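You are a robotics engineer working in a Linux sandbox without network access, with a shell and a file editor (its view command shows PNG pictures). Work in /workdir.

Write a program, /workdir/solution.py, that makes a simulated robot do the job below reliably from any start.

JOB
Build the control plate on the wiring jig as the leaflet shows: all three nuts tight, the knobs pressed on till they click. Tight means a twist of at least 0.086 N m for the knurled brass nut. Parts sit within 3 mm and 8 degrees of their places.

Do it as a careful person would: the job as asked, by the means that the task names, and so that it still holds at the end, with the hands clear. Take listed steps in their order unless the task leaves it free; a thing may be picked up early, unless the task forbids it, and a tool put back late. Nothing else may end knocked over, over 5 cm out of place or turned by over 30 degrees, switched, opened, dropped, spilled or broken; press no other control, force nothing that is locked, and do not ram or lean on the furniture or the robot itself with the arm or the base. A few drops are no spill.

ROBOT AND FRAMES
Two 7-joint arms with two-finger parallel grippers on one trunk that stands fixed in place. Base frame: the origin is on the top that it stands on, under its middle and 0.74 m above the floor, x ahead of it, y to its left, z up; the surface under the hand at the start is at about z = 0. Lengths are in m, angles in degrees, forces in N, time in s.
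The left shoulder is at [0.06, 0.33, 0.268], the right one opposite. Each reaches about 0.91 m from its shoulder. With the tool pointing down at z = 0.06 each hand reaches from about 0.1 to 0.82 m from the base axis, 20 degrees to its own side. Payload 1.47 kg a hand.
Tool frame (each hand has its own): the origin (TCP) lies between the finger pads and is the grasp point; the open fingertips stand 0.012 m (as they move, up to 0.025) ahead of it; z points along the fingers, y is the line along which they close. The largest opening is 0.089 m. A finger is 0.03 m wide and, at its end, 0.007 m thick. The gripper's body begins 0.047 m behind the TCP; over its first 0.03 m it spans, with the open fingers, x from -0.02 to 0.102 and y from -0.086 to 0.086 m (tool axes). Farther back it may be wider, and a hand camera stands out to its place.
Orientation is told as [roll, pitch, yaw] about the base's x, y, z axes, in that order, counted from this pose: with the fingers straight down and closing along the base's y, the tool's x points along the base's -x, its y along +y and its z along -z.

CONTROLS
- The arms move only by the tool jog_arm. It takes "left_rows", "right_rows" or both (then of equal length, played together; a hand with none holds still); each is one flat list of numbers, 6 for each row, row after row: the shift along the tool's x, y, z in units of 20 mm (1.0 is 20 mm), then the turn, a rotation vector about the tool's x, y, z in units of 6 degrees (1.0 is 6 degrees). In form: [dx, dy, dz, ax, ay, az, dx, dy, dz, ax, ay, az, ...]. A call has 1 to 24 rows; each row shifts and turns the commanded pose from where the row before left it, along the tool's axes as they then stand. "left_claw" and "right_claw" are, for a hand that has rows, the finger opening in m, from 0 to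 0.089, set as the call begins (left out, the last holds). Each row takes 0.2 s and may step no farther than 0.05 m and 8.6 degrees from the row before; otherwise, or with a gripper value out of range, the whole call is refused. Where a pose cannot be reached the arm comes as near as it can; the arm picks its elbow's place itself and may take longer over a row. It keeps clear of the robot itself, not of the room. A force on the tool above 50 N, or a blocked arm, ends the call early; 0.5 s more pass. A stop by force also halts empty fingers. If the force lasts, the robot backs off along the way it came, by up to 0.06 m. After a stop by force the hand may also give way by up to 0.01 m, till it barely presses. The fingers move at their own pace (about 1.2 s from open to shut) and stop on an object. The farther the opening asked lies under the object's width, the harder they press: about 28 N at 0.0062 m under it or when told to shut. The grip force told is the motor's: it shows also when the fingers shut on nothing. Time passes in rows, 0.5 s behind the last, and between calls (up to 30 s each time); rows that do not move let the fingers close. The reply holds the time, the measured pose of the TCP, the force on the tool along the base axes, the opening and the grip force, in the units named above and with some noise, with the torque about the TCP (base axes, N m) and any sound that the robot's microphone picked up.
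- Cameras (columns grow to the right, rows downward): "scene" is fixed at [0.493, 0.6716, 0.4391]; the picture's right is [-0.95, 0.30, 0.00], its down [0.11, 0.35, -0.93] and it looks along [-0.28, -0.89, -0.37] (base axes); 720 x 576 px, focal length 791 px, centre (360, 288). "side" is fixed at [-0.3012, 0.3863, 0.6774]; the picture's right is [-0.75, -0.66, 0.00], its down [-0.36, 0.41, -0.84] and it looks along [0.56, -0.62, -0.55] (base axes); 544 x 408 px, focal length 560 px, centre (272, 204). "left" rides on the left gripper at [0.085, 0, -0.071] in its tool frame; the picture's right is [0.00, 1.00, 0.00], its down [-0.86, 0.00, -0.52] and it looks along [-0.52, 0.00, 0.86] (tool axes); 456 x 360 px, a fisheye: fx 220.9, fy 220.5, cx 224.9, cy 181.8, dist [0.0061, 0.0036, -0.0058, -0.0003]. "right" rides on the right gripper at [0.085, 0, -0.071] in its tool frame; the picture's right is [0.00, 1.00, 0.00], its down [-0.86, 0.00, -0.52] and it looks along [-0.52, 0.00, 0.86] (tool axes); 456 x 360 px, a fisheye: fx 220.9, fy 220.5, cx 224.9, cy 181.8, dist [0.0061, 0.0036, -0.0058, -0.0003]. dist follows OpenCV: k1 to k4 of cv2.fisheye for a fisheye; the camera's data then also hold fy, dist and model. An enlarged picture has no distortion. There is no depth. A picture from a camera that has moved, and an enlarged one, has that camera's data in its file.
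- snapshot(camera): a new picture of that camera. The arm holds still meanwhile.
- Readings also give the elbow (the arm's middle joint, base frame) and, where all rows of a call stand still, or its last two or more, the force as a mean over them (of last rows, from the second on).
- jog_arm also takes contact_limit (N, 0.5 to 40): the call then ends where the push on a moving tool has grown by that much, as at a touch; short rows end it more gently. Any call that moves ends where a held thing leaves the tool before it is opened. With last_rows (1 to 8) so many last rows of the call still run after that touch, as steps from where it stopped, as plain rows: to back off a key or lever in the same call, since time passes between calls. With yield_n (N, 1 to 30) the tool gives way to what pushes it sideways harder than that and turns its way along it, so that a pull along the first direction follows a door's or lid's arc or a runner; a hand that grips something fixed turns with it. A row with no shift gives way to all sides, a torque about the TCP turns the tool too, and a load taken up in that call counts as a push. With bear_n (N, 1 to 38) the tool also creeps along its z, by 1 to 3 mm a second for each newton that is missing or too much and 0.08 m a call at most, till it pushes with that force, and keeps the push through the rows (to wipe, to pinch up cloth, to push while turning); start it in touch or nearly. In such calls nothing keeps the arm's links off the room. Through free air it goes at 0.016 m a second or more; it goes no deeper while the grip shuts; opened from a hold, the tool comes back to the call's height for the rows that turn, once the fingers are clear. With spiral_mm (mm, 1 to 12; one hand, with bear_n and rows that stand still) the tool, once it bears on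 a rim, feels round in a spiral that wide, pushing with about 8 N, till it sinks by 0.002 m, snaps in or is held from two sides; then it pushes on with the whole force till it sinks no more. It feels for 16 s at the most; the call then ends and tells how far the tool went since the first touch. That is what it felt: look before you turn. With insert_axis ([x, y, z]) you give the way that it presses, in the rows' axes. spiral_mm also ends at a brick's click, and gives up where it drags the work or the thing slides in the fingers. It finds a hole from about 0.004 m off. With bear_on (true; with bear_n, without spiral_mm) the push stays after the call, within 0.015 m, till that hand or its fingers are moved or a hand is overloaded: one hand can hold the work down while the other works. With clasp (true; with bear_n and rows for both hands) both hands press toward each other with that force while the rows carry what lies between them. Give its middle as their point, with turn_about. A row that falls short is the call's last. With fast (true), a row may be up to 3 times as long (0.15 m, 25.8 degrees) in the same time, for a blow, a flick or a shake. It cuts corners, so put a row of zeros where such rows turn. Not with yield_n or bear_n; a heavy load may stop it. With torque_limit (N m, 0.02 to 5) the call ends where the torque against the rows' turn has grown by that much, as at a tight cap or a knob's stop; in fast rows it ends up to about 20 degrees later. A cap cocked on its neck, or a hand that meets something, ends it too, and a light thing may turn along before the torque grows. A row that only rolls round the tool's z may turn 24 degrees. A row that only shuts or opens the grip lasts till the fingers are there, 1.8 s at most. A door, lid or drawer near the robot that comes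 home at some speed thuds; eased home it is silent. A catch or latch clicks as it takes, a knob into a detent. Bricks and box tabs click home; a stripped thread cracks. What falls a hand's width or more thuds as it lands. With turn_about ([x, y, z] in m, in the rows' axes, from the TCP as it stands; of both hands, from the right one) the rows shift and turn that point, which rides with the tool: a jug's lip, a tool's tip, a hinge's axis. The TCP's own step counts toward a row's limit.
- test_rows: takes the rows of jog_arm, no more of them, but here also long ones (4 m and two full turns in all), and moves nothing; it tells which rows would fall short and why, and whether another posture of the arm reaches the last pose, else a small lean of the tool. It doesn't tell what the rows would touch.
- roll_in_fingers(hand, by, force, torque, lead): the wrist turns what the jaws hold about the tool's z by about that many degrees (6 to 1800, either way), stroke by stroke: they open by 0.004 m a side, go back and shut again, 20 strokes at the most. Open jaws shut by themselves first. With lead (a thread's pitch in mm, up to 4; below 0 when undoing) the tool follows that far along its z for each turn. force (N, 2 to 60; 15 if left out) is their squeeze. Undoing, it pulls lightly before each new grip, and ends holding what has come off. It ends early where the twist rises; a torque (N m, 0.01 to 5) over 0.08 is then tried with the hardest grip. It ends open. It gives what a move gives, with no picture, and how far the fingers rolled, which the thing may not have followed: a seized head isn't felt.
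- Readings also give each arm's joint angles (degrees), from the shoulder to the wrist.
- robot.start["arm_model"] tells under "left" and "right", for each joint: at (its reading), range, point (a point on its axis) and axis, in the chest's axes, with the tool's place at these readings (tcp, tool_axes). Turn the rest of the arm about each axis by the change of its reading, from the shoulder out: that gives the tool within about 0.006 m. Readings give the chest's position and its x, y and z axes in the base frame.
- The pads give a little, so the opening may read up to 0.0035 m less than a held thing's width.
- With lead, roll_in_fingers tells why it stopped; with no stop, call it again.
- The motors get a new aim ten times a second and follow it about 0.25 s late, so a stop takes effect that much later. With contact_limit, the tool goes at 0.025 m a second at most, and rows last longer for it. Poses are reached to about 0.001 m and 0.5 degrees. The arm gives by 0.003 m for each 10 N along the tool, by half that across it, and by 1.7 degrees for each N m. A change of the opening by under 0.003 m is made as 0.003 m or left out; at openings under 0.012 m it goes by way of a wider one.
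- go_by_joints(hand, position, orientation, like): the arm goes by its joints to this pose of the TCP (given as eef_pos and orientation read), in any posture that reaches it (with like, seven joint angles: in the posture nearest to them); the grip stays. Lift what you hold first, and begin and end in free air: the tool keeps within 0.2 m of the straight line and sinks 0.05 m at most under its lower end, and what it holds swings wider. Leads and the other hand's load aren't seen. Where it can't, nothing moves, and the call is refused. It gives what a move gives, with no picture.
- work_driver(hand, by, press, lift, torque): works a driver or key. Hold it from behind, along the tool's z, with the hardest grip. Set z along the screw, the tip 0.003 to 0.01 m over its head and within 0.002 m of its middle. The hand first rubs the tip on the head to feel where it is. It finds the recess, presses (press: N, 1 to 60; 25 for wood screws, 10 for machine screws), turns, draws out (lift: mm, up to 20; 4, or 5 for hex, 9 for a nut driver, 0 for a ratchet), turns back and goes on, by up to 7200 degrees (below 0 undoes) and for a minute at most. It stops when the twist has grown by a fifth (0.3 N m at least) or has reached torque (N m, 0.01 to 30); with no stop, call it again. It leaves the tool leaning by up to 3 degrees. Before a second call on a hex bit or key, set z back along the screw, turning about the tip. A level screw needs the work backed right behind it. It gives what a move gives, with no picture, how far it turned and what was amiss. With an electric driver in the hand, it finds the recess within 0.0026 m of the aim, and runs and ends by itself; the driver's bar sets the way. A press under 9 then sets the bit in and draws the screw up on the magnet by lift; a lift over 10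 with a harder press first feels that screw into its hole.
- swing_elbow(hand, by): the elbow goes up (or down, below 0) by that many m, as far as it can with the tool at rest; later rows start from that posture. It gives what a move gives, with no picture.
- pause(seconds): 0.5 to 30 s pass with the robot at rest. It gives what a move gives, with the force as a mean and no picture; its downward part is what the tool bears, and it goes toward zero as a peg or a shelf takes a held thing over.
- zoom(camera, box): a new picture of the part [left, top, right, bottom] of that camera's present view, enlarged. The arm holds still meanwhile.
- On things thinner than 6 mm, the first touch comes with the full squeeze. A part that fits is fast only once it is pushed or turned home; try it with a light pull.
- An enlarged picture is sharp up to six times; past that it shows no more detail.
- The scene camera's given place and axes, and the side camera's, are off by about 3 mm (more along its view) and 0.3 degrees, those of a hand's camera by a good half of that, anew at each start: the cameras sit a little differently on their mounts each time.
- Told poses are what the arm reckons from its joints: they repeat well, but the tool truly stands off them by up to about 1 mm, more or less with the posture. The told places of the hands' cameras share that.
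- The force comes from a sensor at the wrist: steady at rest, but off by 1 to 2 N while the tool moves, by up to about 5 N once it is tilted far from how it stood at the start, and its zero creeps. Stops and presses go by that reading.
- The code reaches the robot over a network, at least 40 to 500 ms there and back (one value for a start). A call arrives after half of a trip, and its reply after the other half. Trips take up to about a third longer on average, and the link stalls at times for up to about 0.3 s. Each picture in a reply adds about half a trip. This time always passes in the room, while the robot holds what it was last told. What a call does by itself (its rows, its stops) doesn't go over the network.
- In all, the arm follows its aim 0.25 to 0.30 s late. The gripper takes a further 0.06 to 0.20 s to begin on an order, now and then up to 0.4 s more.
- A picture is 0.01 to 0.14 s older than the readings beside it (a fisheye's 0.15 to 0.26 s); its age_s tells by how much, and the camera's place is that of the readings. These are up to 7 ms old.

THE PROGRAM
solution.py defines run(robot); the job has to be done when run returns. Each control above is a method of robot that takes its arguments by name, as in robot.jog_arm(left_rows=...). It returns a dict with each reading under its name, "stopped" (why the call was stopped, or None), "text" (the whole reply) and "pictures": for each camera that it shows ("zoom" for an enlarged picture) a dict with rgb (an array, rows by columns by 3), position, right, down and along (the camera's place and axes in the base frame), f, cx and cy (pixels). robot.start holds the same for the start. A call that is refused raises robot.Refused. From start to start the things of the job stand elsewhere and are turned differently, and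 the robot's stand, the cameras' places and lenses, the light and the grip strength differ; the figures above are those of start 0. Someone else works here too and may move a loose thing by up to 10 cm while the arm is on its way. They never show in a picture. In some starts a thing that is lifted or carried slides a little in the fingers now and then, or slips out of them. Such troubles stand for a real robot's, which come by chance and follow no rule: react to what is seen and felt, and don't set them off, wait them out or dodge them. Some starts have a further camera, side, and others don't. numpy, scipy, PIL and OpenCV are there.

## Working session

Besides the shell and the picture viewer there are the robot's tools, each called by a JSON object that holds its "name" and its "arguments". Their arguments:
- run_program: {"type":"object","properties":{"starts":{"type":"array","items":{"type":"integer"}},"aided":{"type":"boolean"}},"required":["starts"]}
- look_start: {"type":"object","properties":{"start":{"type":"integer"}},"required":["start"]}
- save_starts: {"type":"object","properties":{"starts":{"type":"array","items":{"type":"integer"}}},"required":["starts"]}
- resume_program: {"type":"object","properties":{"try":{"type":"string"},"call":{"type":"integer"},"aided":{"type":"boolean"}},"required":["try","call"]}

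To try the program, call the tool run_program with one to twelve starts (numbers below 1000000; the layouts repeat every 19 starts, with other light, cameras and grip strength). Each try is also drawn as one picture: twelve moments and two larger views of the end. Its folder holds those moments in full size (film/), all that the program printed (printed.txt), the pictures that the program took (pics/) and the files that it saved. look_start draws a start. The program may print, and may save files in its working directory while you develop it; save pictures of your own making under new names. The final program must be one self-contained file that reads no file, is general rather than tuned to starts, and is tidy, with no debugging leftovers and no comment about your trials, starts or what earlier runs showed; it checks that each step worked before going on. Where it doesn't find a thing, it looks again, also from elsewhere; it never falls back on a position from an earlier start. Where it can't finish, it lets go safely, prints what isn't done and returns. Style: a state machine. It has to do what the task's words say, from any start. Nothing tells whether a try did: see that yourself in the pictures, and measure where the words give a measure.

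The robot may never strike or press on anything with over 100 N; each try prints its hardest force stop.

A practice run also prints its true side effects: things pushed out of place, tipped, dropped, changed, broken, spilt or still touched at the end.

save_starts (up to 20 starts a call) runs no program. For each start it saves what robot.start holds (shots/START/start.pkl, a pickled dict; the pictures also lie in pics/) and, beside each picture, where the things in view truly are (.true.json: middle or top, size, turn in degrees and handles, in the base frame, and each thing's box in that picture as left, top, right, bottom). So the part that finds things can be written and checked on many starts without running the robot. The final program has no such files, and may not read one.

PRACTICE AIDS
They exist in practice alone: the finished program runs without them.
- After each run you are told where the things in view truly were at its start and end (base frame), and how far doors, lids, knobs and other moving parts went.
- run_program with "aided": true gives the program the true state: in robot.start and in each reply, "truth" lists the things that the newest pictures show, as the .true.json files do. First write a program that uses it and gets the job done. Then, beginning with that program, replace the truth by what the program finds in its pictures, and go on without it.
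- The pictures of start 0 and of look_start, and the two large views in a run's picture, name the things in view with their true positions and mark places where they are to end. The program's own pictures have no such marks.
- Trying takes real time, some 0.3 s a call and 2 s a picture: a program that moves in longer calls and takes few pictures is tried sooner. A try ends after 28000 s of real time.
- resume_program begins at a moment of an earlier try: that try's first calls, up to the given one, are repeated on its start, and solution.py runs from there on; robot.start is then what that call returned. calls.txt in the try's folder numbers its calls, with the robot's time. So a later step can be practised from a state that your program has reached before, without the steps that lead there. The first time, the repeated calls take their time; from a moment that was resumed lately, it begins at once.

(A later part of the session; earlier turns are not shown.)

```bash
cd /workdir; cat src/50_bench.py
```

```text
# ------------------------------------------------------------------ what lies on the table

@dataclass(frozen=True)
class Kind:
    shape: Shape
    middle: float               # the height on its axis of the middle of its bulk
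    grip_z: float               # the height on its axis at which it is held
    width: float                # between the jaws
    extent: tuple               # a box that takes in the part: half sides, bottom and top
    leans: tuple                # at which it can rest on level ground
    seats: tuple                # the heights at which its bottom may be, once it is on the jig
    count: int


KINDS = {"pot": Kind(POT, 7.0, 18.6, 9.0, (22, 14, 0, SHAFT_TOP), (0, 90, 113, 135), (POCKET_FLOOR,), 3),
         "plate": Kind(PLATE, PLATE_THICK / 2, PLATE_THICK / 2, 34.0, (20, 86, 0, PLATE_THICK), (0,), (PLATE_DOWN,), 1),
         "nut": Kind(NUT, 3.0, 3.0, 16.4, (12, 12, 0, 18), (0, 90), (NUT_DOWN, 32, NUT_LANDED), 3),
         "knob": Kind(KNOB, 9.0, 9.0, 18.7, (13, 13, 0, KNOB_HEIGHT), (0, 90, 180), (KNOB_DOWN, KNOB_LANDED), 3)}
PROPPED = (20, 40, 65, 135, 160)        # leans of a part that has fallen against something
IN_POCKET = (POCKET_FLOOR, 17.0)        # the heights of a pot in a pocket: seated, and with its lugs on the rim

# What the hands keep off unseen: the wall, the table, its part that isn't surveyed, and the robot's own stands.
WALL = Body(Shape(boxes=[([-900, -900, -900], [2000, -545, 2000])]), np.zeros(3))
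TABLE = Body(Shape(boxes=[([-900, -900, -900], [2000, 2000, 0])]), np.zeros(3))
BEYOND = Body(Shape(boxes=[([150, 300, 0], [2000, 2000, 60]), ([450, 250, 0], [2000, 2000, 300])]), np.zeros(3))
STANDS = [Body(Shape(cylinders=[(68, 0, 20), (60, 20, 330)]), at_height(shoulder, 0)) for shoulder in SHOULDER.values()]
STANDS.append(Body(Shape(cylinders=[(58, 0, 130)]), np.array([-10.0, 0.0, 0.0])))


@dataclass(eq=False)
class Thing:
    """A loose part."""
    kind: str
    body: Body
    floor: float                # the height of what it stands on
    score: float = 1.0          # how well its outline fitted the picture
    regrips: int = 0            # how often it has been put down and taken anew
    eye: np.ndarray = None      # from where the survey saw it

    @property
    def middle(self):
        return self.body.point([0, 0, KINDS[self.kind].middle])

    @property
    def posture(self):
        return "upright" if self.body.lean < 45 else "lying" if self.body.lean < 150 else "inverted"

    @property
    def ground(self):
        """The height of what is under fingers that take it."""
        return {NUT_ON_PEG: BOARD_TOP, REST_TOP: 0.0, **dict.fromkeys(IN_POCKET, JIG_TOP)}.get(self.floor, self.floor)

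    def sighted_at(self, z):
        """Where its middle is if that lies at this height, along the line on which it was seen."""
        return at_height(self.middle, z) if self.eye is None else along_ray(self.eye, self.middle, z)


def resting(kind, R, point, floor):
    """A part that is turned like this, with its middle over the point and its lowest edge on the floor."""
    body = Body(POT_BODY if kind == "pot" else KINDS[kind].shape, -KINDS[kind].middle * R[:, 2], R)
    return body.shifted(at_height(point, floor - body.hull[:, 2].min()))


def comes_to_rest(kind, body, floor):
    """How a part will stand when it is let go like this."""
    lean = min(KINDS[kind].leans + (180,) * (kind == "nut"), key=lambda lean: abs(lean - body.lean))
    R = turn("yz", (lean, bearing(body.R[:, 2]) if lean % 180 else body.yaw))
    rested = resting(kind, R, body.point([0, 0, KINDS[kind].middle]), floor)
    return rested if lean % 180 else replace(rested, shape=body.shape)


def top_as_before(nut, before):
    """A nut looks alike from both sides: which is its top follows from how it lay before."""
    top = before.body.R[:, 2]
    if before.posture == "lying" and nut.posture != "lying":
        top = -np.sign((nut.middle - before.middle) @ top) * UP
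    return nut.body if nut.body.R[:, 2] @ top >= 0 else upside_down(nut.body)


def upside_down(nut):
    return Body(NUT, nut.point([0, 0, NUT_HEIGHT]), nut.R @ turn("x", 180))


def plate_has_room(plate, others):
    """Whether the plate can lie like this without passing through the table or through other things."""
    inner = plate.point(PLATE.hull * [0.7, 0.95, 0] + 1.5 * UP)
    return inner[:, 2].min() > -2 and all(other.distance(inner).min() > 0 for other in others)


def find_in_hand(picture, expected, kind):
    """The held part as the picture shows it, and its support; it may have slid between the pads.

    One picture tells little of a small part's distance, so that is taken to hang as low as it was gripped.
    """
    axes, middle, guesses = picture.tool_axes, expected.point([0, 0, kind.grip_z]), []
    for along, tilt in product(np.arange(-12, 12.1, 0.75), range(-24, 25, 4)):
        spin = swivel(np.radians(tilt) * axes[:, 1])
        guesses.append(Body(expected.shape, middle + along * axes[:, 0] + spin @ (expected.p - middle), spin @ expected.R))
    found, _ = picture.search(guesses, 0, 1.5)
    if kind.shape is POT:
        found, _ = picture.search([found.turned(yaw) for yaw in range(-44, 45, 2)], 1, 0.5)
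    doubt = {PLATE: [2, 1, 2, 1, 3, 2], POT: [2, 1, 0, 1, 3, 4]}.get(kind.shape, [2, 1, 0, 1, 3, 0])
    bodies = [fit([picture], body, doubt, axes=axes) for body in (expected, found)]
    scores = [picture.support(body) for body in bodies]
    best = int(scores[1] > scores[0] + 0.05)
    return bodies[best], scores[best]


class Bench:
    """What is known of the table and of the work on the jig."""

    def __init__(self):
        self.jig = self.rest = self.room = None
        self.boards, self.leaflets, self.pegs, self.loose = [], [], [], []
        self.spoilt, self.sought = [], []       # grasps that have been tried, and parts that were looked for in vain
        self.fitted = {kind: {} for kind in KINDS}      # for each kind, the bodies by pocket

    def pocket(self, slot, z):
        return at_height(self.jig.point([0, PITCH * slot, 0]), z + self.jig.p[2] - JIG_TOP)

    def place(self, kind, slot):
        return Body(KINDS[kind].shape, self.pocket(slot, KINDS[kind].seats[0]), self.jig.R)

    def due(self):
        """The kind of part that is to be fitted next, or None."""
        return next((name for name, kind in KINDS.items() if len(self.fitted[name]) < kind.count), None)

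    def doubtful(self):
        """The places on the jig at which a mishap may have changed something."""
        kind = self.due()
        places = [(kind, slot) for slot in SLOTS[:KINDS[kind].count] if slot not in self.fitted[kind]] if kind else []
        return [("pot", slot) for slot in self.fitted["pot"] if kind in ("pot", "plate")] + places

    def best_seen(self, kind):
        """The loose parts of this kind that were seen best, as many as are still needed."""
        parts = sorted((thing for thing in self.loose if thing.kind == kind), key=lambda thing: -thing.score)
        return parts[:KINDS[kind].count - len(self.fitted[kind])]

    def in_the_way(self):
        """The loose parts that are needed next or were seen well enough to be moved aside."""
        return [thing for kind in KINDS for thing in self.best_seen(kind) if thing.score > 0.45 or kind == self.due()]

    def on_jig(self):
        return [thing for thing in self.in_the_way()
                if thing.middle[2] > JIG_TOP - 3 and self.jig.distance(at_height(thing.middle, 1)) == 0]

    def candidates(self, kind):
        """The parts to take next: those of this kind, but first what lies on the jig or on the plate."""
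        parts = self.on_jig() or self.best_seen(kind)
        plates = [thing for thing in parts if thing.kind == "plate"]
        riders = [thing for thing in self.in_the_way() for plate in plates
                  if thing.floor > plate.body.p[2] + 1 and plate.body.distance(at_height(thing.middle, thing.floor)) < 2]
        return riders or plates or parts

    def built(self):
        return [body for bodies in self.fitted.values() for body in bodies.values()]

    def fixtures(self):
        return [body for body in (self.jig, self.rest, *self.boards) if body is not None]

    def props(self):
        """What a loose part may stand on or lean against."""
        plates = [thing.body for thing in self.loose if thing.kind == "plate"] + list(self.fitted["plate"].values())
        return self.fixtures() + plates

    def obstacles(self, but=None):
        loose = [thing.body for thing in self.loose if thing is not but]
        return self.fixtures() + [WALL, BEYOND] + STANDS + self.leaflets + self.pegs + self.built() + loose

    def floors(self, sighted, middle):
        """The heights on which a sighted part may stand, if its middle is this far above them."""
        floors = [0.0]
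        for prop in self.props():
            top = JIG_TOP if prop is self.jig else prop.p[2] + prop.shape.hull[:, 2].max()
            point = sighted.sighted_at(top + middle)
            if prop.distance(at_height(point, top - 1)) < 2:
                floors += [top, NUT_ON_PEG] if sighted.kind == "nut" and top == BOARD_TOP else [top]
                if sighted.kind == "pot" and min(apart(point, self.pocket(slot, 0)) for slot in SLOTS) < 15:
                    floors += IN_POCKET
        return floors

    def hypotheses(self, sighted, picture, radius, leans):
        """For each lean and each floor, the pose of a sighted part that fits the picture best, and its handicap.

        That grows with the distance from the line of sight and, for rare poses, with the picture's coarseness.
        """
        kind, step = sighted.kind, max(0.6, 1.6 / picture.pixels_per_mm(sighted.middle))
        near = self.props() + [body for body in self.built() if body.shape is not PLATE]
        near = [body for body in near if body.distance(sighted.middle) < 45]
        for lean in leans:
            rotations = [turn("yz", (lean, yaw)) for yaw in (range(0, 360, 15) if lean % 180 else [0])]
            middle = Thing(kind, resting(kind, rotations[0], np.zeros(3), 0), 0).middle[2]
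            for floor in self.floors(sighted, middle):
                centre = sighted.sighted_at(floor + middle)
                body, _ = picture.search([resting(kind, R, centre, floor) for R in rotations], radius, step, near)
                doubt = [2, 2, 0, 5, 5, 8] if lean % 180 else [2, 2, 0, 0, 0, 8 * (kind == "pot")]
                if kind == "pot":
                    body = replace(fit([picture], body, doubt, others=near) if lean else body, shape=POT)
                    body, _ = picture.search([body.turned(yaw) for yaw in range(0, 360, 8)], step, step, near)
                thing = Thing(kind, fit([picture], body, doubt, others=near), floor, eye=sighted.eye)
                gaps = [body.distance(thing.middle) for body in near if not (body is self.jig and floor in IN_POCKET)]
                if min(gaps, default=99) > max(2.5, KINDS[kind].middle - 2):
                    rare = lean == 180 or lean not in KINDS[kind].leans or kind == "nut" and floor == BOARD_TOP
                    thing.score = picture.support(thing.body, near)
                    yield thing, min(0.03 * apart(thing.middle, centre), 0.2) + 0.2 * step * rare

    def recognise(self, sighted, picture, radius):
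        """The likeliest pose of a sighted part."""
        rated = [(replace(sighted, score=0.0), 1.0), *self.hypotheses(sighted, picture, radius, KINDS[sighted.kind].leans)]
        if max(thing.score for thing, _ in rated) < 0.7 and min(prop.distance(sighted.middle) for prop in self.props()) < 16:
            rated += self.hypotheses(sighted, picture, radius, PROPPED[:3] if sighted.kind == "nut" else PROPPED)
        return max(rated, key=lambda entry: entry[0].score - entry[1])[0]

    def recognise_plate(self, thing, picture):
        """The plate near where it was thought to be; off its rest it may lie at any height and aslant."""
        others, was = [other.body for other in self.loose if other is not thing], thing.body
        body, _ = picture.search([was.turned(yaw) for yaw in range(-4, 5)], 8, 1, others)
        bodies = [fit([picture], body, [2, 2, 0.3, 0, 0, 2], others=others)]
        if picture.support(bodies[0], others) < 0.75:
            solids = self.fixtures() + self.built()
            for z in range(0, 50, 4):
                guesses = [Body(PLATE, thing.sighted_at(z), turn("xyz", (pitch, roll, was.yaw)))
                           for pitch, roll in product(range(-15, 16, 3), range(-60, 61, 15))]
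                facing = [guess for guess in guesses if guess.own(picture.eye)[2] > np.linalg.norm(guess.p - picture.eye) / 2]
                body = fit([picture], picture.search(facing, 9, 1.5, others)[0], [3, 3, 3, 6, 6, 3], reach=3, others=others)
                if plate_has_room(body, solids):
                    bodies.append(body)
        body = max(bodies, key=lambda body: picture.support(body, others))
        on_jig = self.jig.distance(at_height(body.p, 1)) < 20 and body.hull[:, 2].min() > JIG_TOP - 4
        floor = thing.floor if body is bodies[0] else JIG_TOP if on_jig else 0.0
        return Thing("plate", body, floor, picture.support(body, others))

    def look_again(self, thing, arm):
        """Corrects what is known of a loose part by a close picture; tells whether it is still there."""
        if thing.kind == "plate":
            picture = arm.look(thing.body.point(1.15 * corners(*KINDS["plate"].extent)))
            seen = self.recognise_plate(thing, picture)
        else:
            picture = arm.look_at(thing.middle, 14 + max(KINDS[thing.kind].extent[:2]))
            seen = self.recognise(thing, picture, 12)
        log(f"look {thing.kind} lean {seen.body.lean:.0f} to {bearing(seen.body.R[:, 2]):.0f} {seen.middle} moved {seen.middle - thing.middle} yaw {seen.body.yaw:.0f} floor {seen.floor:.0f} s{seen.score:.2f}") #D
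        show(picture, "look", seen.body) #D
        if 0.4 < seen.score < thing.score - 0.15 and thing.posture == "lying" and apart(seen.middle, thing.middle) < 3:
            return True         # seen from one end, a lying part shows its bearing less well than it did before
        if seen.score < 0.52:
            return False
        thing.body = top_as_before(seen, thing) if thing.kind == "nut" else seen.body
        thing.floor, thing.score = seen.floor, seen.score
        return True

    def find_stem(self, shape, slot, picture, others):
        """Where the threaded stem of a fitted pot stands."""
        stem, _ = picture.search([Body(shape, self.pocket(slot, POCKET_FLOOR))], 5, 0.5, others)
        stem = fit([picture], stem, [1, 1, 0.1, 0, 0, 0], reach=1, others=others)
        log(f"stem {stem.p - self.pocket(slot, POCKET_FLOOR)} s{picture.support(stem, others):.2f}") #D
        show(picture, "stem", stem, others=others) #D
        if picture.support(stem, others) < 0.55:
            raise Trouble("the pot's stem is not in sight")
        return stem

    def find_seated(self, kind, slot, picture):
        """The part of this kind that the picture shows at its place on the jig, or None."""
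        place = self.place(kind, slot)
        if kind == "nut":
            body, score = self.find_threaded_nut(slot, picture)
        else:
            others = {"pot": [self.jig], "plate": [body for body in self.built() if body.shape is not PLATE]}.get(kind, [])
            body, _ = picture.search([place.turned(yaw) for yaw in (range(-6, 7) if kind == "plate" else [0])], 5, 0.5, others)
            doubt = {"pot": [1, 1, 0.2, 2, 2, 4], "plate": [1, 1, 0.2, 1, 1, 2], "knob": [1, 1, 0.2, 0, 0, 0]}[kind]
            body = fit([picture], body, doubt, reach=1, others=others)
            score = picture.support(body, others)
            if kind == "pot":
                score = min(score, 0.15 + picture.support(replace(body, shape=SHAFT)))
        log(f"seated? {kind} {slot} off {body.p - place.p} lean {body.lean:.1f} yaw {wrap(body.yaw - place.yaw):.1f} s{score:.2f}") #D
        show(picture, "seat", body) #D
        return body if score > 0.58 and body.lean < 4 and apart(body.p, place.p) < 5 else None

    def find_threaded_nut(self, slot, picture):
        """A nut around this pocket's stem, and its support; the shaft's end tells how high it sits."""
        stem = Body(SHAFT, self.pocket(slot, POCKET_FLOOR))
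        nuts = [Body(NUT, self.pocket(slot, z)) for z in KINDS["nut"].seats]
        nut, _ = picture.search(nuts, 5, 0.5, [stem])
        nut = fit([picture], nut, [1, 1, 0, 0, 0, 0], reach=1, others=[replace(stem, p=at_height(nut.p, stem.p[2]))])
        top = nut.point([0, 0, NUT_HEIGHT])
        stems = [replace(stem, p=at_height(along_ray(picture.eye, top, z + NUT_HEIGHT), stem.p[2])) for z in np.arange(27, 39, 0.25)]
        scores = [picture.support(stem) for stem in stems]
        best = int(np.argmax(scores))
        nut = Body(NUT, at_height(stems[best].p, 27 + 0.25 * best))
        log(f"   shaft s{scores[best]:.2f}") #D
        return nut, min(picture.support(nut, [stems[best]]) + 0.1, scores[best] + 0.15)

    def take_in(self, survey):
        """Replaces what was known of the loose things by what the survey shows."""
        self.loose, self.boards, self.leaflets = [], survey.boards(), survey.leaflets()
        rest, score = survey.flat_shape(REST, REST_TOP, range(-90, 90, 3))
        log(f"rest {rest.p} {rest.yaw:.0f} s{score:.2f}") #D
        if score > 0.7:
            self.rest = rest
        if not self.fitted["plate"]:
            self.find_plate(survey)
        for kind in ("knob", "pot", "nut"):
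            for strength, point, picture in survey.spots(kind)[:16]:
                self.note(kind, point, picture, min(strength, 1.6) / 1.6)
        for slot in set(SLOTS) - set(self.fitted["pot"]):       # a pot in a pocket may be half covered
            pocket = self.pocket(slot, JIG_TOP)
            self.note("pot", pocket, survey.picture_of(pocket), 0.6, postures=("upright",))
        if self.due() == "nut":     # a nut that mirrors the light may be as pale as the table
            for _, point, picture in survey.oddities():
                self.note("nut", point, picture, 0.55, postures=("upright",))
        self.loose = [thing for thing in self.loose if thing.score > 0.45 or thing in self.best_seen(thing.kind)]
        self.pegs = [peg for peg in self.pegs if any(board.distance(peg.p) == 0 for board in self.boards)]
        self.pegs += [Body(PEG, at_height(thing.body.p, 1)) for thing in self.loose
                      if thing.kind == "nut" and thing.floor in (BOARD_TOP, NUT_ON_PEG)]
        self.room = survey.room([thing.body for thing in self.loose if thing.score > 0.5])

    def note(self, kind, point, picture, credit, postures=("upright", "lying", "inverted")):
        """Adds the part at a spot of the survey, if it is likely enough; less so where one was looked for in vain."""
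        if self.explains(picture, point):
            return
        spot = Thing(kind, Body(KINDS[kind].shape, point - KINDS[kind].middle * UP), 0.0, eye=picture.eye)
        thing = self.recognise(spot, picture, 7)
        thing.score *= credit
        if thing.score > 0.33 and thing.posture in postures:
            thing.score *= 0.6 ** sum(old.kind == kind and apart(old.middle, thing.middle) < 10 for old in self.sought)
            self.loose.append(thing)

    def find_plate(self, survey):
        """From above, the plate's height hardly shows: it is taken to lie level, as low as other things let it."""
        found = [survey.flat_shape(PLATE, REST_TOP, range(-90, 90, 3))]
        if found[0][1] < 0.7:
            found += [survey.flat_shape(PLATE, 40, range(-90, 90, 3)), survey.flat_shape(PLATE, 11, range(-90, 90, 3), (-45, 45))]
        body, score = max(found, key=lambda entry: entry[1])
        log(f"plate {[(b.p, round(b.yaw), round(s, 2)) for b, s in found]}") #D
        if score > 0.45:
            self.rest = self.rest or Body(REST, at_height(body.p, REST_TOP), turn("z", body.yaw))
            for floor in (0.0, REST_TOP, JIG_TOP, PLATE_DOWN, POCKET_FLOOR + SHAFT_TOP):
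                body = Body(PLATE, at_height(body.p, floor), turn("z", body.yaw))
                if plate_has_room(body, self.fixtures() + self.built()):
                    break
            self.loose.append(Thing("plate", body, floor, score))

    def explains(self, picture, point):
        """Whether something known already lies where the picture shows this point."""
        ray = np.array([along_ray(picture.eye, point, z) for z in range(2, 58, 4)])
        small = [thing.body for thing in self.loose if thing.kind != "plate"]
        small += [body for body in self.built() if body.shape is not PLATE]
        return (any(body.distance(ray).min() < 1 for body in small) or point[1] < -520
                or any(body.shape.hides(body.own(ray[2:3]), body.own(picture.eye))[0] for body in self.leaflets + STANDS))

    def room_at(self, points):
        """How far each of these places on the table is from anything else."""
        cells = np.clip(np.round(points[:, :2] - MAP_ORIGIN).astype(int), 0, np.array(MAP_SIZE) - 1)
        low = np.c_[points[:, :2], np.full(len(points), 3.0)]
        return np.min([self.room[tuple(cells.T)]] + [body.distance(low) for body in self.obstacles()], axis=0)

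    def free_spots(self, radius):
        """Places on the bare table with this much room around them, the handiest first."""
        spots = np.array([[x, y, 0.0] for x in range(160, 460, 20) for y in range(-320, 200, 20)])
        room, reach = self.room_at(spots), np.hypot(*(spots - SHOULDER["left"])[:, :2].T)
        cost = abs(reach - 430) / 8 - np.minimum(room, radius + 45)
        chosen = []
        for k in np.argsort(cost):
            if room[k] > radius and 260 < reach[k] < 640 and all(apart(spots[k], other) > 55 for other in chosen):
                chosen.append(spots[k])
        return chosen
```

```bash
cd /workdir; cat src/60_plan.py
```

```text
# ------------------------------------------------------------------ planning grasps and ways

TRAVEL_HEIGHT = 108.0           # of the TCP: what it carries then clears the finished plate
HOVER = 42.0                    # how far above a grasp the hand takes its last look
LANDING = 22.0                  # from how far above the table a part is put down by feel
STROKE = 288.0                  # how far the wrist turns a nut at a time
FLIP_FROM, FLIP_TO = 60.0, -20.0        # tilts that tip a held part over; it settles the rest by itself
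PIN_OPENING = 10.0              # of fingers that press on a part to drag it
AROUND, SLANTS, SHIFTS = range(0, 360, 15), (12, -12, 22, -22, 34, 45), (0, 4, -4, 8, -8, 10, -10, 12, -12)
NO_GRASP = 100.0                # the cost of a part that cannot be taken


@lru_cache
def hand_points(opening):
    """Points on the outside of the fingers, the gripper, its camera and the wrist, in tool axes."""
    tip, points = tip_ahead(opening), []
    for side, up in product((-1, 1), (0, 5, 10, 16, 23, 32, 42)):
        inner, link = opening / 2, np.interp(up, [0, 25, 45], [7, 13, 20])
        points += [[x, side * (inner + y), tip - up] for x in (-15, -10, -5, 0, 5, 10, 15) for y in (0, 7)]
        points += [[x, side * (inner + link), tip - up] for x in (-8, 0, 8)]
    points += product((-27, 0, 27), (-68, -34, 0, 34, 68), (-42,))
    points += product((-38, 0, 38), (-52, 0, 52), (-100, -150))
    points += product((-60,), (-20, 20), (-82, -128))
    points += product((66, 104), (-18, 18), (-56, -94))
    rings = [ring(radius, z, count=20)[:, :3] for radius, z in ((60, -170), (110, -200), (126, -247), (110, -295))]
    return np.concatenate([np.array(points, float)] + rings)


def clearance(poses, openings, obstacles, load=np.zeros((0, 3))):
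    """For each pose, how far the hand and the points of its load stay from the obstacles."""
    openings = np.broadcast_to(np.ceil(openings), len(poses))
    points = np.array([pose.p + np.r_[hand_points(opening), load] @ pose.R.T for pose, opening in zip(poses, openings)])
    return np.min([body.distance(points).min(1) for body in obstacles], axis=0)


@dataclass
class Grasp:
    pose: Pose
    width: float                # of the part between the jaws
    then_tilt: float            # the tilt at which the part is put down again, if it must be
    cost: float
    opening: float = PIN_OPENING
    slide: np.ndarray = None    # the way that the part is dragged, if it is not gripped


def grasp_at(thing, point, width, yaw, tilt, aside, overlap, then_tilt, cost):
    """The grasp that has a point of the part this far aside of the pads' middle and behind their tips."""
    tip = tip_ahead(width)
    pose = Pose.placing([aside, 0, tip - overlap], point, yaw, tilt)
    lowest_corner = pose.p[2] + tip * pose.R[2, 2] - 15 * abs(pose.R[2, 0])
    return Grasp(pose.shifted(max(0, thing.ground + 1.2 - lowest_corner) * UP), width, then_tilt, cost)


def plate_grasps(plate):
    """Grasps across the plate, unless it stands on its edge."""
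    body = plate.body
    roll = abs(body.R[2, 0])
    return [grasp_at(plate, body.point([0, y, PLATE_THICK / 2]), KINDS["plate"].width * np.sqrt(1 - roll ** 2),
                     bearing(body.R[:, 1]) + side, 0, 0, 2.6 + 17 * roll, 0, abs(y) / 25)
            for side, y in product((0, 180), range(-48, 49, 4)) if roll < 0.7]


def stem_grasps(pot):
    """Grasps by the thread: the fingertips come down to an upright pot's face, and keep beside a lying one's."""
    body, kind = pot.body, KINDS["pot"]
    if pot.posture == "upright":
        rise = 13 * np.sin(np.radians(body.lean))
        holds = [(yaw, 0, 0, kind.grip_z - POT_FACE - rise, 0, abs(wrap(yaw - body.yaw - 180)) / 120) for yaw in AROUND]
        holds += [(yaw, tilt, -10 * np.sign(tilt), 1.2 - rise, tilt, 10 + abs(tilt) / 10)
                  for yaw, tilt in product(AROUND, SLANTS)]
    else:
        top, aside = bearing(body.R[:, 2]), 11.5 - 8 * np.cos(np.radians(body.lean))
        holds = [(top + 180, 0, -aside, 4.9, FLIP_FROM, 0), (top, 0, aside, 4.9, 0, 10)] if body.lean < 120 else []
    return [grasp_at(pot, body.point([0, 0, kind.grip_z]), kind.width, *hold) for hold in holds]


def bulk_grasps(thing):
    """Grasps across a whole part: level pads overlap its middle, tilted ones hold it near their lower corner.

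    A part that does not stand upright is best taken so that it can be tipped over.
    """
    top = bearing(thing.body.R[:, 2]) if thing.body.lean % 180 > 5 else 0
    ready = thing.body.lean < 10
    holds = [(top + yaw, 0, shift, 0, 10 * (not ready) + abs(shift) / 4) for yaw, shift in product(AROUND, SHIFTS)]
    holds += [(top + yaw, tilt, 0, tilt, 12 - 2 * ready + abs(tilt) / 10) for yaw, tilt in product(AROUND, SLANTS)]
    if thing.posture == "inverted":
        holds += [(top + yaw, FLIP_FROM, 0, FLIP_TO, 0) for yaw in AROUND]
    if thing.posture == "lying" and (thing.kind != "pot" or thing.body.lean >= 120):
        holds += [(top, FLIP_FROM, 0, FLIP_TO, 0), (top, 50, 0, FLIP_TO, 2.5), (top + 180, 0, -10, FLIP_FROM, 4)]
    overlap, corner = {"pot": (8.0, (8, 5.0)), "knob": (4.5, (8, 3.5)),
                       "nut": (1.8, (10, 3.0) if thing.posture == "lying" else (12.5, 2.0))}[thing.kind]
    grasps, hull = [], thing.body.hull - thing.middle
    for yaw, tilt, shift, then_tilt, cost in holds:
        across = hull @ level(yaw + 90)
        point = thing.middle + (across.min() + across.max()) / 2 * level(yaw + 90)
        on_pads = (-corner[0] * np.sign(tilt), corner[1]) if tilt else (shift, overlap)
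        skew = max(0, np.ptp(across) - KINDS[thing.kind].width)
        grasps.append(grasp_at(thing, point, np.ptp(across), yaw, tilt, *on_pads, then_tilt, cost + skew / 2))
    return grasps


def usable(grasps, arm, bench):
    """Those of the grasps that the arm may reach and that have not been tried before."""
    return [grasp for grasp in grasps if arm.may_reach(grasp.pose) and not any(
        abs(wrap(grasp.pose.yaw - bad.yaw, 180)) < 25 and apart(grasp.pose.p, bad.p) < 6 for bad in bench.spoilt)]


def awkwardness(pose, arm):
    winding = arm.winding(pose)
    return max(0, abs(winding - 180) - 110) / 40 + abs(winding - arm.winding(arm.pose)) / 400


def grasps_for(thing, arm, bench, obstacles):
    """The grasps that keep the hand clear of the obstacles, the best first."""
    if thing.kind != "pot":
        grasps = plate_grasps(thing) if thing.kind == "plate" else bulk_grasps(thing)
    elif thing.body.lean < 10:
        grasps = [grasp for grasp in stem_grasps(thing)
                  if grasp.pose.tilt or 25 < winding_at_jig(bench, grasp.pose.yaw - thing.body.yaw) < 335]
    else:
        grasps = stem_grasps(thing) + bulk_grasps(thing)
    grasps, clear = usable(grasps, arm, bench), []
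    for play, penalty in ((10, 0), (5, 2)) if grasps else ():
        gaps = clearance([grasp.pose for grasp in grasps], [grasp.width + play for grasp in grasps], obstacles)
        clear += [replace(grasp, opening=grasp.width + play,
                          cost=grasp.cost + penalty + awkwardness(grasp.pose, arm) + 1.5 * max(0, 5 - gap))
                  for grasp, gap in zip(grasps, gaps) if gap > 0.7]
    return sorted(clear, key=lambda grasp: grasp.cost)


def grasp_cost(thing, arm, bench, obstacles):
    return min((grasp.cost for grasp in grasps_for(thing, arm, bench, obstacles)), default=NO_GRASP)


def pins_on(thing):
    """Poses with the fingertips on top of a part; a lying one is best nested between them."""
    hull, top = thing.body.hull, bearing(thing.body.R[:, 2])
    for yaw, aside in product(range(0, 360, 30), (0, 9, -9)):
        middle = thing.middle + aside * level(top + yaw)
        under = (hull - middle) @ turn("z", top + yaw)
        under = hull[(abs(under[:, 0]) < 16) & (abs(abs(under[:, 1]) - 9) < 4.5)]
        pose = Pose(at_height(middle, under[:, 2].max(initial=middle[2]) + TIP), top + yaw)
        yield Grasp(pose, 0, 0, abs(aside) / 3 + abs(wrap(yaw, 180)) / 30 * (thing.posture == "lying"))


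def drags_for(thing, arm, bench):
    """Ways to slide a part to where it can be gripped, the shortest first; a short one may push the plate's rest along."""
    obstacles, pins = bench.obstacles(thing), usable(pins_on(thing), arm, bench)
    core = thing.middle + 0.9 * (thing.body.hull - thing.middle) + UP
    for length in (10, 18, 30, 50, 80, 120) if pins else ():
        drags = []
        for slide in (length * level(bench.jig.yaw + angle) for angle in np.arange(0, 360, 22.5)):
            track = np.linspace(0, 1, 2 + length // 10)[:, None] * slide
            inside = [(body.distance(core + track[:, None]) == 0).sum(1) for body in obstacles]
            hit = [body for body, counts in zip(obstacles, inside) if counts.max() > counts[0]]
            under = at_height(thing.middle + slide, thing.floor - 2)
            falls = all(body.distance(under) > 0 for body in bench.fixtures() + [TABLE])
            if falls or any(body is not bench.rest or length > 20 for body in hit):
                continue
            then = Thing(thing.kind, comes_to_rest(thing.kind, thing.body.shifted(slide), thing.floor), thing.floor)
            cost = grasp_cost(then, arm, bench, [body.shifted(slide) if hit and body is bench.rest else body
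                                                 for body in obstacles])
            for pin in pins if cost < NO_GRASP else ():
                if clearance([pin.pose.shifted(shift) for shift in track], PIN_OPENING, obstacles).min() > 1.5:
                    drags.append(replace(pin, cost=pin.cost + cost + awkwardness(pin.pose, arm), slide=slide))
        yield from sorted(drags, key=lambda drag: drag.cost)


def winding_at_jig(bench, yaw_on_pot):
    """The left wrist's winding when a pot, held at this yaw from its lugs, is over the jig."""
    return (bench.jig.yaw + yaw_on_pot - bearing(bench.jig.p - SHOULDER["left"])) % 360


def rolling_yaw(bench):
    """The yaw from which the left wrist has room for a whole stroke on a nut."""
    return bearing(bench.jig.p - SHOULDER["left"]) + 180 + STROKE / 2


def hub_pose(arm, height, winding):
    """A pose over the middle of the table, from which the arm gets anywhere."""
    heading = -55 if arm.name == "left" else 42
    return Pose(at_height(arm.shoulder + 400 * level(heading), height), heading + np.clip(winding, 20, 340))


def beside(arm):
    return Pose(at_height(arm.shoulder + [300, 0, 0], 420), 90)


def park(arm):
    """Folds the arm upward over its own shoulder, out of the other one's way."""
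    arm.move(beside(arm))
    arm.call("swing_elbow", hand=arm.name, by=0.3)
    arm.move(Pose(at_height(arm.shoulder + [70, 0, 0], 560), 90))


def survey_poses(from_elsewhere):
    """The middles of the table's patches, each with a pose from which the left camera sees it."""
    shift = np.array([15, -45, -30]) * from_elsewhere
    strips = [(70, 205, 18), (270, 270, 12), (470, 345, 5)]       # the patch's x, the camera's x, the tilt
    for y in (190, -10, -210, -410):
        for x, eye_x, tilt in strips:
            eye = np.array([eye_x, np.clip(y, -110 if x > 400 else -150, 130), 400]) + shift
            yield np.array([x, y, 0.0]), Pose.placing(CAMERA_PLACE, eye, 0, tilt)
        strips.reverse()


def routes(arm, here, goal, lowest):
    """Ways over everything, each from above the one pose to above the other; the plainest first."""
    for height, detour in product((lowest, TRAVEL_HEIGHT + 70), (None, "turned", "upright")):
        ends = [pose.at_height(max(pose.p[2], height)) for pose in (here, goal)]
        hubs = [hub_pose(arm, pose.p[2], arm.winding(pose)) for pose in ends if detour]
        if detour == "turned":      # to and from the hub, the hand stays turned as it is at the ends
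            hubs = [replace(hub_pose(arm, hub.p[2], arm.winding(hub) + wrap(pose.yaw - hub.yaw)), tilt=min(pose.tilt, 25))
                    for hub, pose in zip(hubs, ends)]
        yield [ends[0], *hubs, ends[1]]


def find_way(arm, bench, goal, *then, lowest=TRAVEL_HEIGHT):
    """Poses that lead over everything to the goal, from where the arm can go on as given; or None."""
    here, obstacles = arm.pose, bench.obstacles()
    if abs(arm.winding(goal) - arm.winding(here)) < 20:
        if then and apart(here.p, goal.p) < 40:
            return [goal] if arm.reaches(goal, *then) else None
        if apart(here.p, goal.p) < 15 and abs(here.tilt - goal.tilt) < 2:
            return [goal]
    for way in routes(arm, here, goal, lowest):
        steps = [step for step in arm.path(way, 40, 20) if step.p[2] >= min(way[0].p[2], way[-1].p[2])]
        margin = min(10.0, 0.9 * clearance([way[0], way[-1]], 30, obstacles).min())
        if clearance(steps, 30, obstacles).min() > margin and arm.reaches(*way, goal, *then):
            return way + [goal]
    return None


def hugging(arm, bench, way, held, margin):
    """The same way with the held part kept low, so that it has not far to fall if it slips."""
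    if len(way) == 1:
        return way
    steps = [step for step in arm.path(way[:-1], 15) if step.p[2] > min(way[0].p[2], way[-2].p[2]) - 0.1]
    obstacles, sinks, clear = bench.obstacles() + [TABLE], np.zeros(len(steps)), np.ones(len(steps), bool)
    for sink in range(6, 100, 6):
        clear &= clearance([step.shifted(-sink * UP) for step in steps], arm.opening, obstacles, held.hull) > margin
        sinks[clear] = sink
        if not clear.any():
            break
    low = [step.shifted(-sink * UP) for step, sink in zip(steps, minimum_filter1d(sinks, 3))] + way[-1:]
    return low if arm.reaches(*low[::len(low) // 8 + 1], low[-1]) else way


def choose_grasp(thing, arm, bench):
    """The best grasp, or else drag, that the arm can reach, and the way to just above it; or two Nones."""
    failed = []
    for grasp in chain(grasps_for(thing, arm, bench, bench.obstacles(thing)), drags_for(thing, arm, bench)):
        pose = grasp.pose
        if not any(pose.tilt == other.tilt and abs(wrap(pose.yaw - other.yaw)) < 40 for other in failed):
            end = pose if grasp.slide is None else pose.shifted(grasp.slide)
            way = find_way(arm, bench, pose.shifted(HOVER * UP), pose, end, end.at_height(TRAVEL_HEIGHT))
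            if way is not None:
                return grasp, way
            failed.append(pose)
    return None, None


def placings(thing, held, tilt, arm, bench):
    """Poses that put a held part on a free place, each with the part as it then comes to rest.

    A steeply tilted hand had better not point away from the shoulder, where the wrist may flip.
    """
    kind = KINDS[thing.kind]
    places = [(spot, range(0, 360, 30)) for spot in bench.free_spots(min(np.hypot(*kind.extent[:2]) + 12, 40))[:8]]
    if thing.kind == "plate":
        places.append((bench.rest.p, [bench.rest.yaw + 90, bench.rest.yaw + 270]))
    elif thing.floor == 0 and apart(thing.middle, arm.p) < 40:
        places.insert(0, (at_height(thing.middle, 0), [arm.pose.yaw]))
    for spot, yaws in places:
        for yaw in sorted(yaws, key=lambda yaw: abs(abs(arm.winding(Pose(spot, yaw)) - 180) - 70 * (tilt > 30))):
            pose = Pose.placing(held.point([0, 0, kind.middle]), spot, yaw, tilt)
            body = Body(held.shape, pose.p + pose.R @ held.p, pose.R @ held.R)
            pose = pose.shifted((spot[2] - body.hull[:, 2].min()) * UP)
            free = spot[2] or min(bench.room_at(body.hull).min(), clearance([pose], arm.opening + 9, bench.obstacles())[0]) > 6
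            if free and arm.may_reach(pose):
                yield pose, Thing(thing.kind, comes_to_rest(thing.kind, body, spot[2]), spot[2])


def choose_place(thing, held, tilt, arm, left, bench):
    """The way to just above a place where the left hand can take the held part well, and that place's height."""
    def way_to(pose):
        return find_way(arm, bench, pose.shifted(LANDING * UP), pose, pose.at_height(TRAVEL_HEIGHT))

    second_best = []
    for pose, then in placings(thing, held, tilt, arm, bench):
        cost = grasp_cost(then, left, bench, bench.obstacles())
        way = way_to(pose) if cost < 2 else None
        if way is not None:
            return way, then.floor
        if cost >= 2:
            second_best.append((cost, pose, then.floor))
    for _, pose, floor in sorted(second_best, key=lambda option: option[0]):
        way = way_to(pose)
        if way is not None:
            return way, floor
    raise Trouble(f"there is no place to put the {thing.kind}")
```

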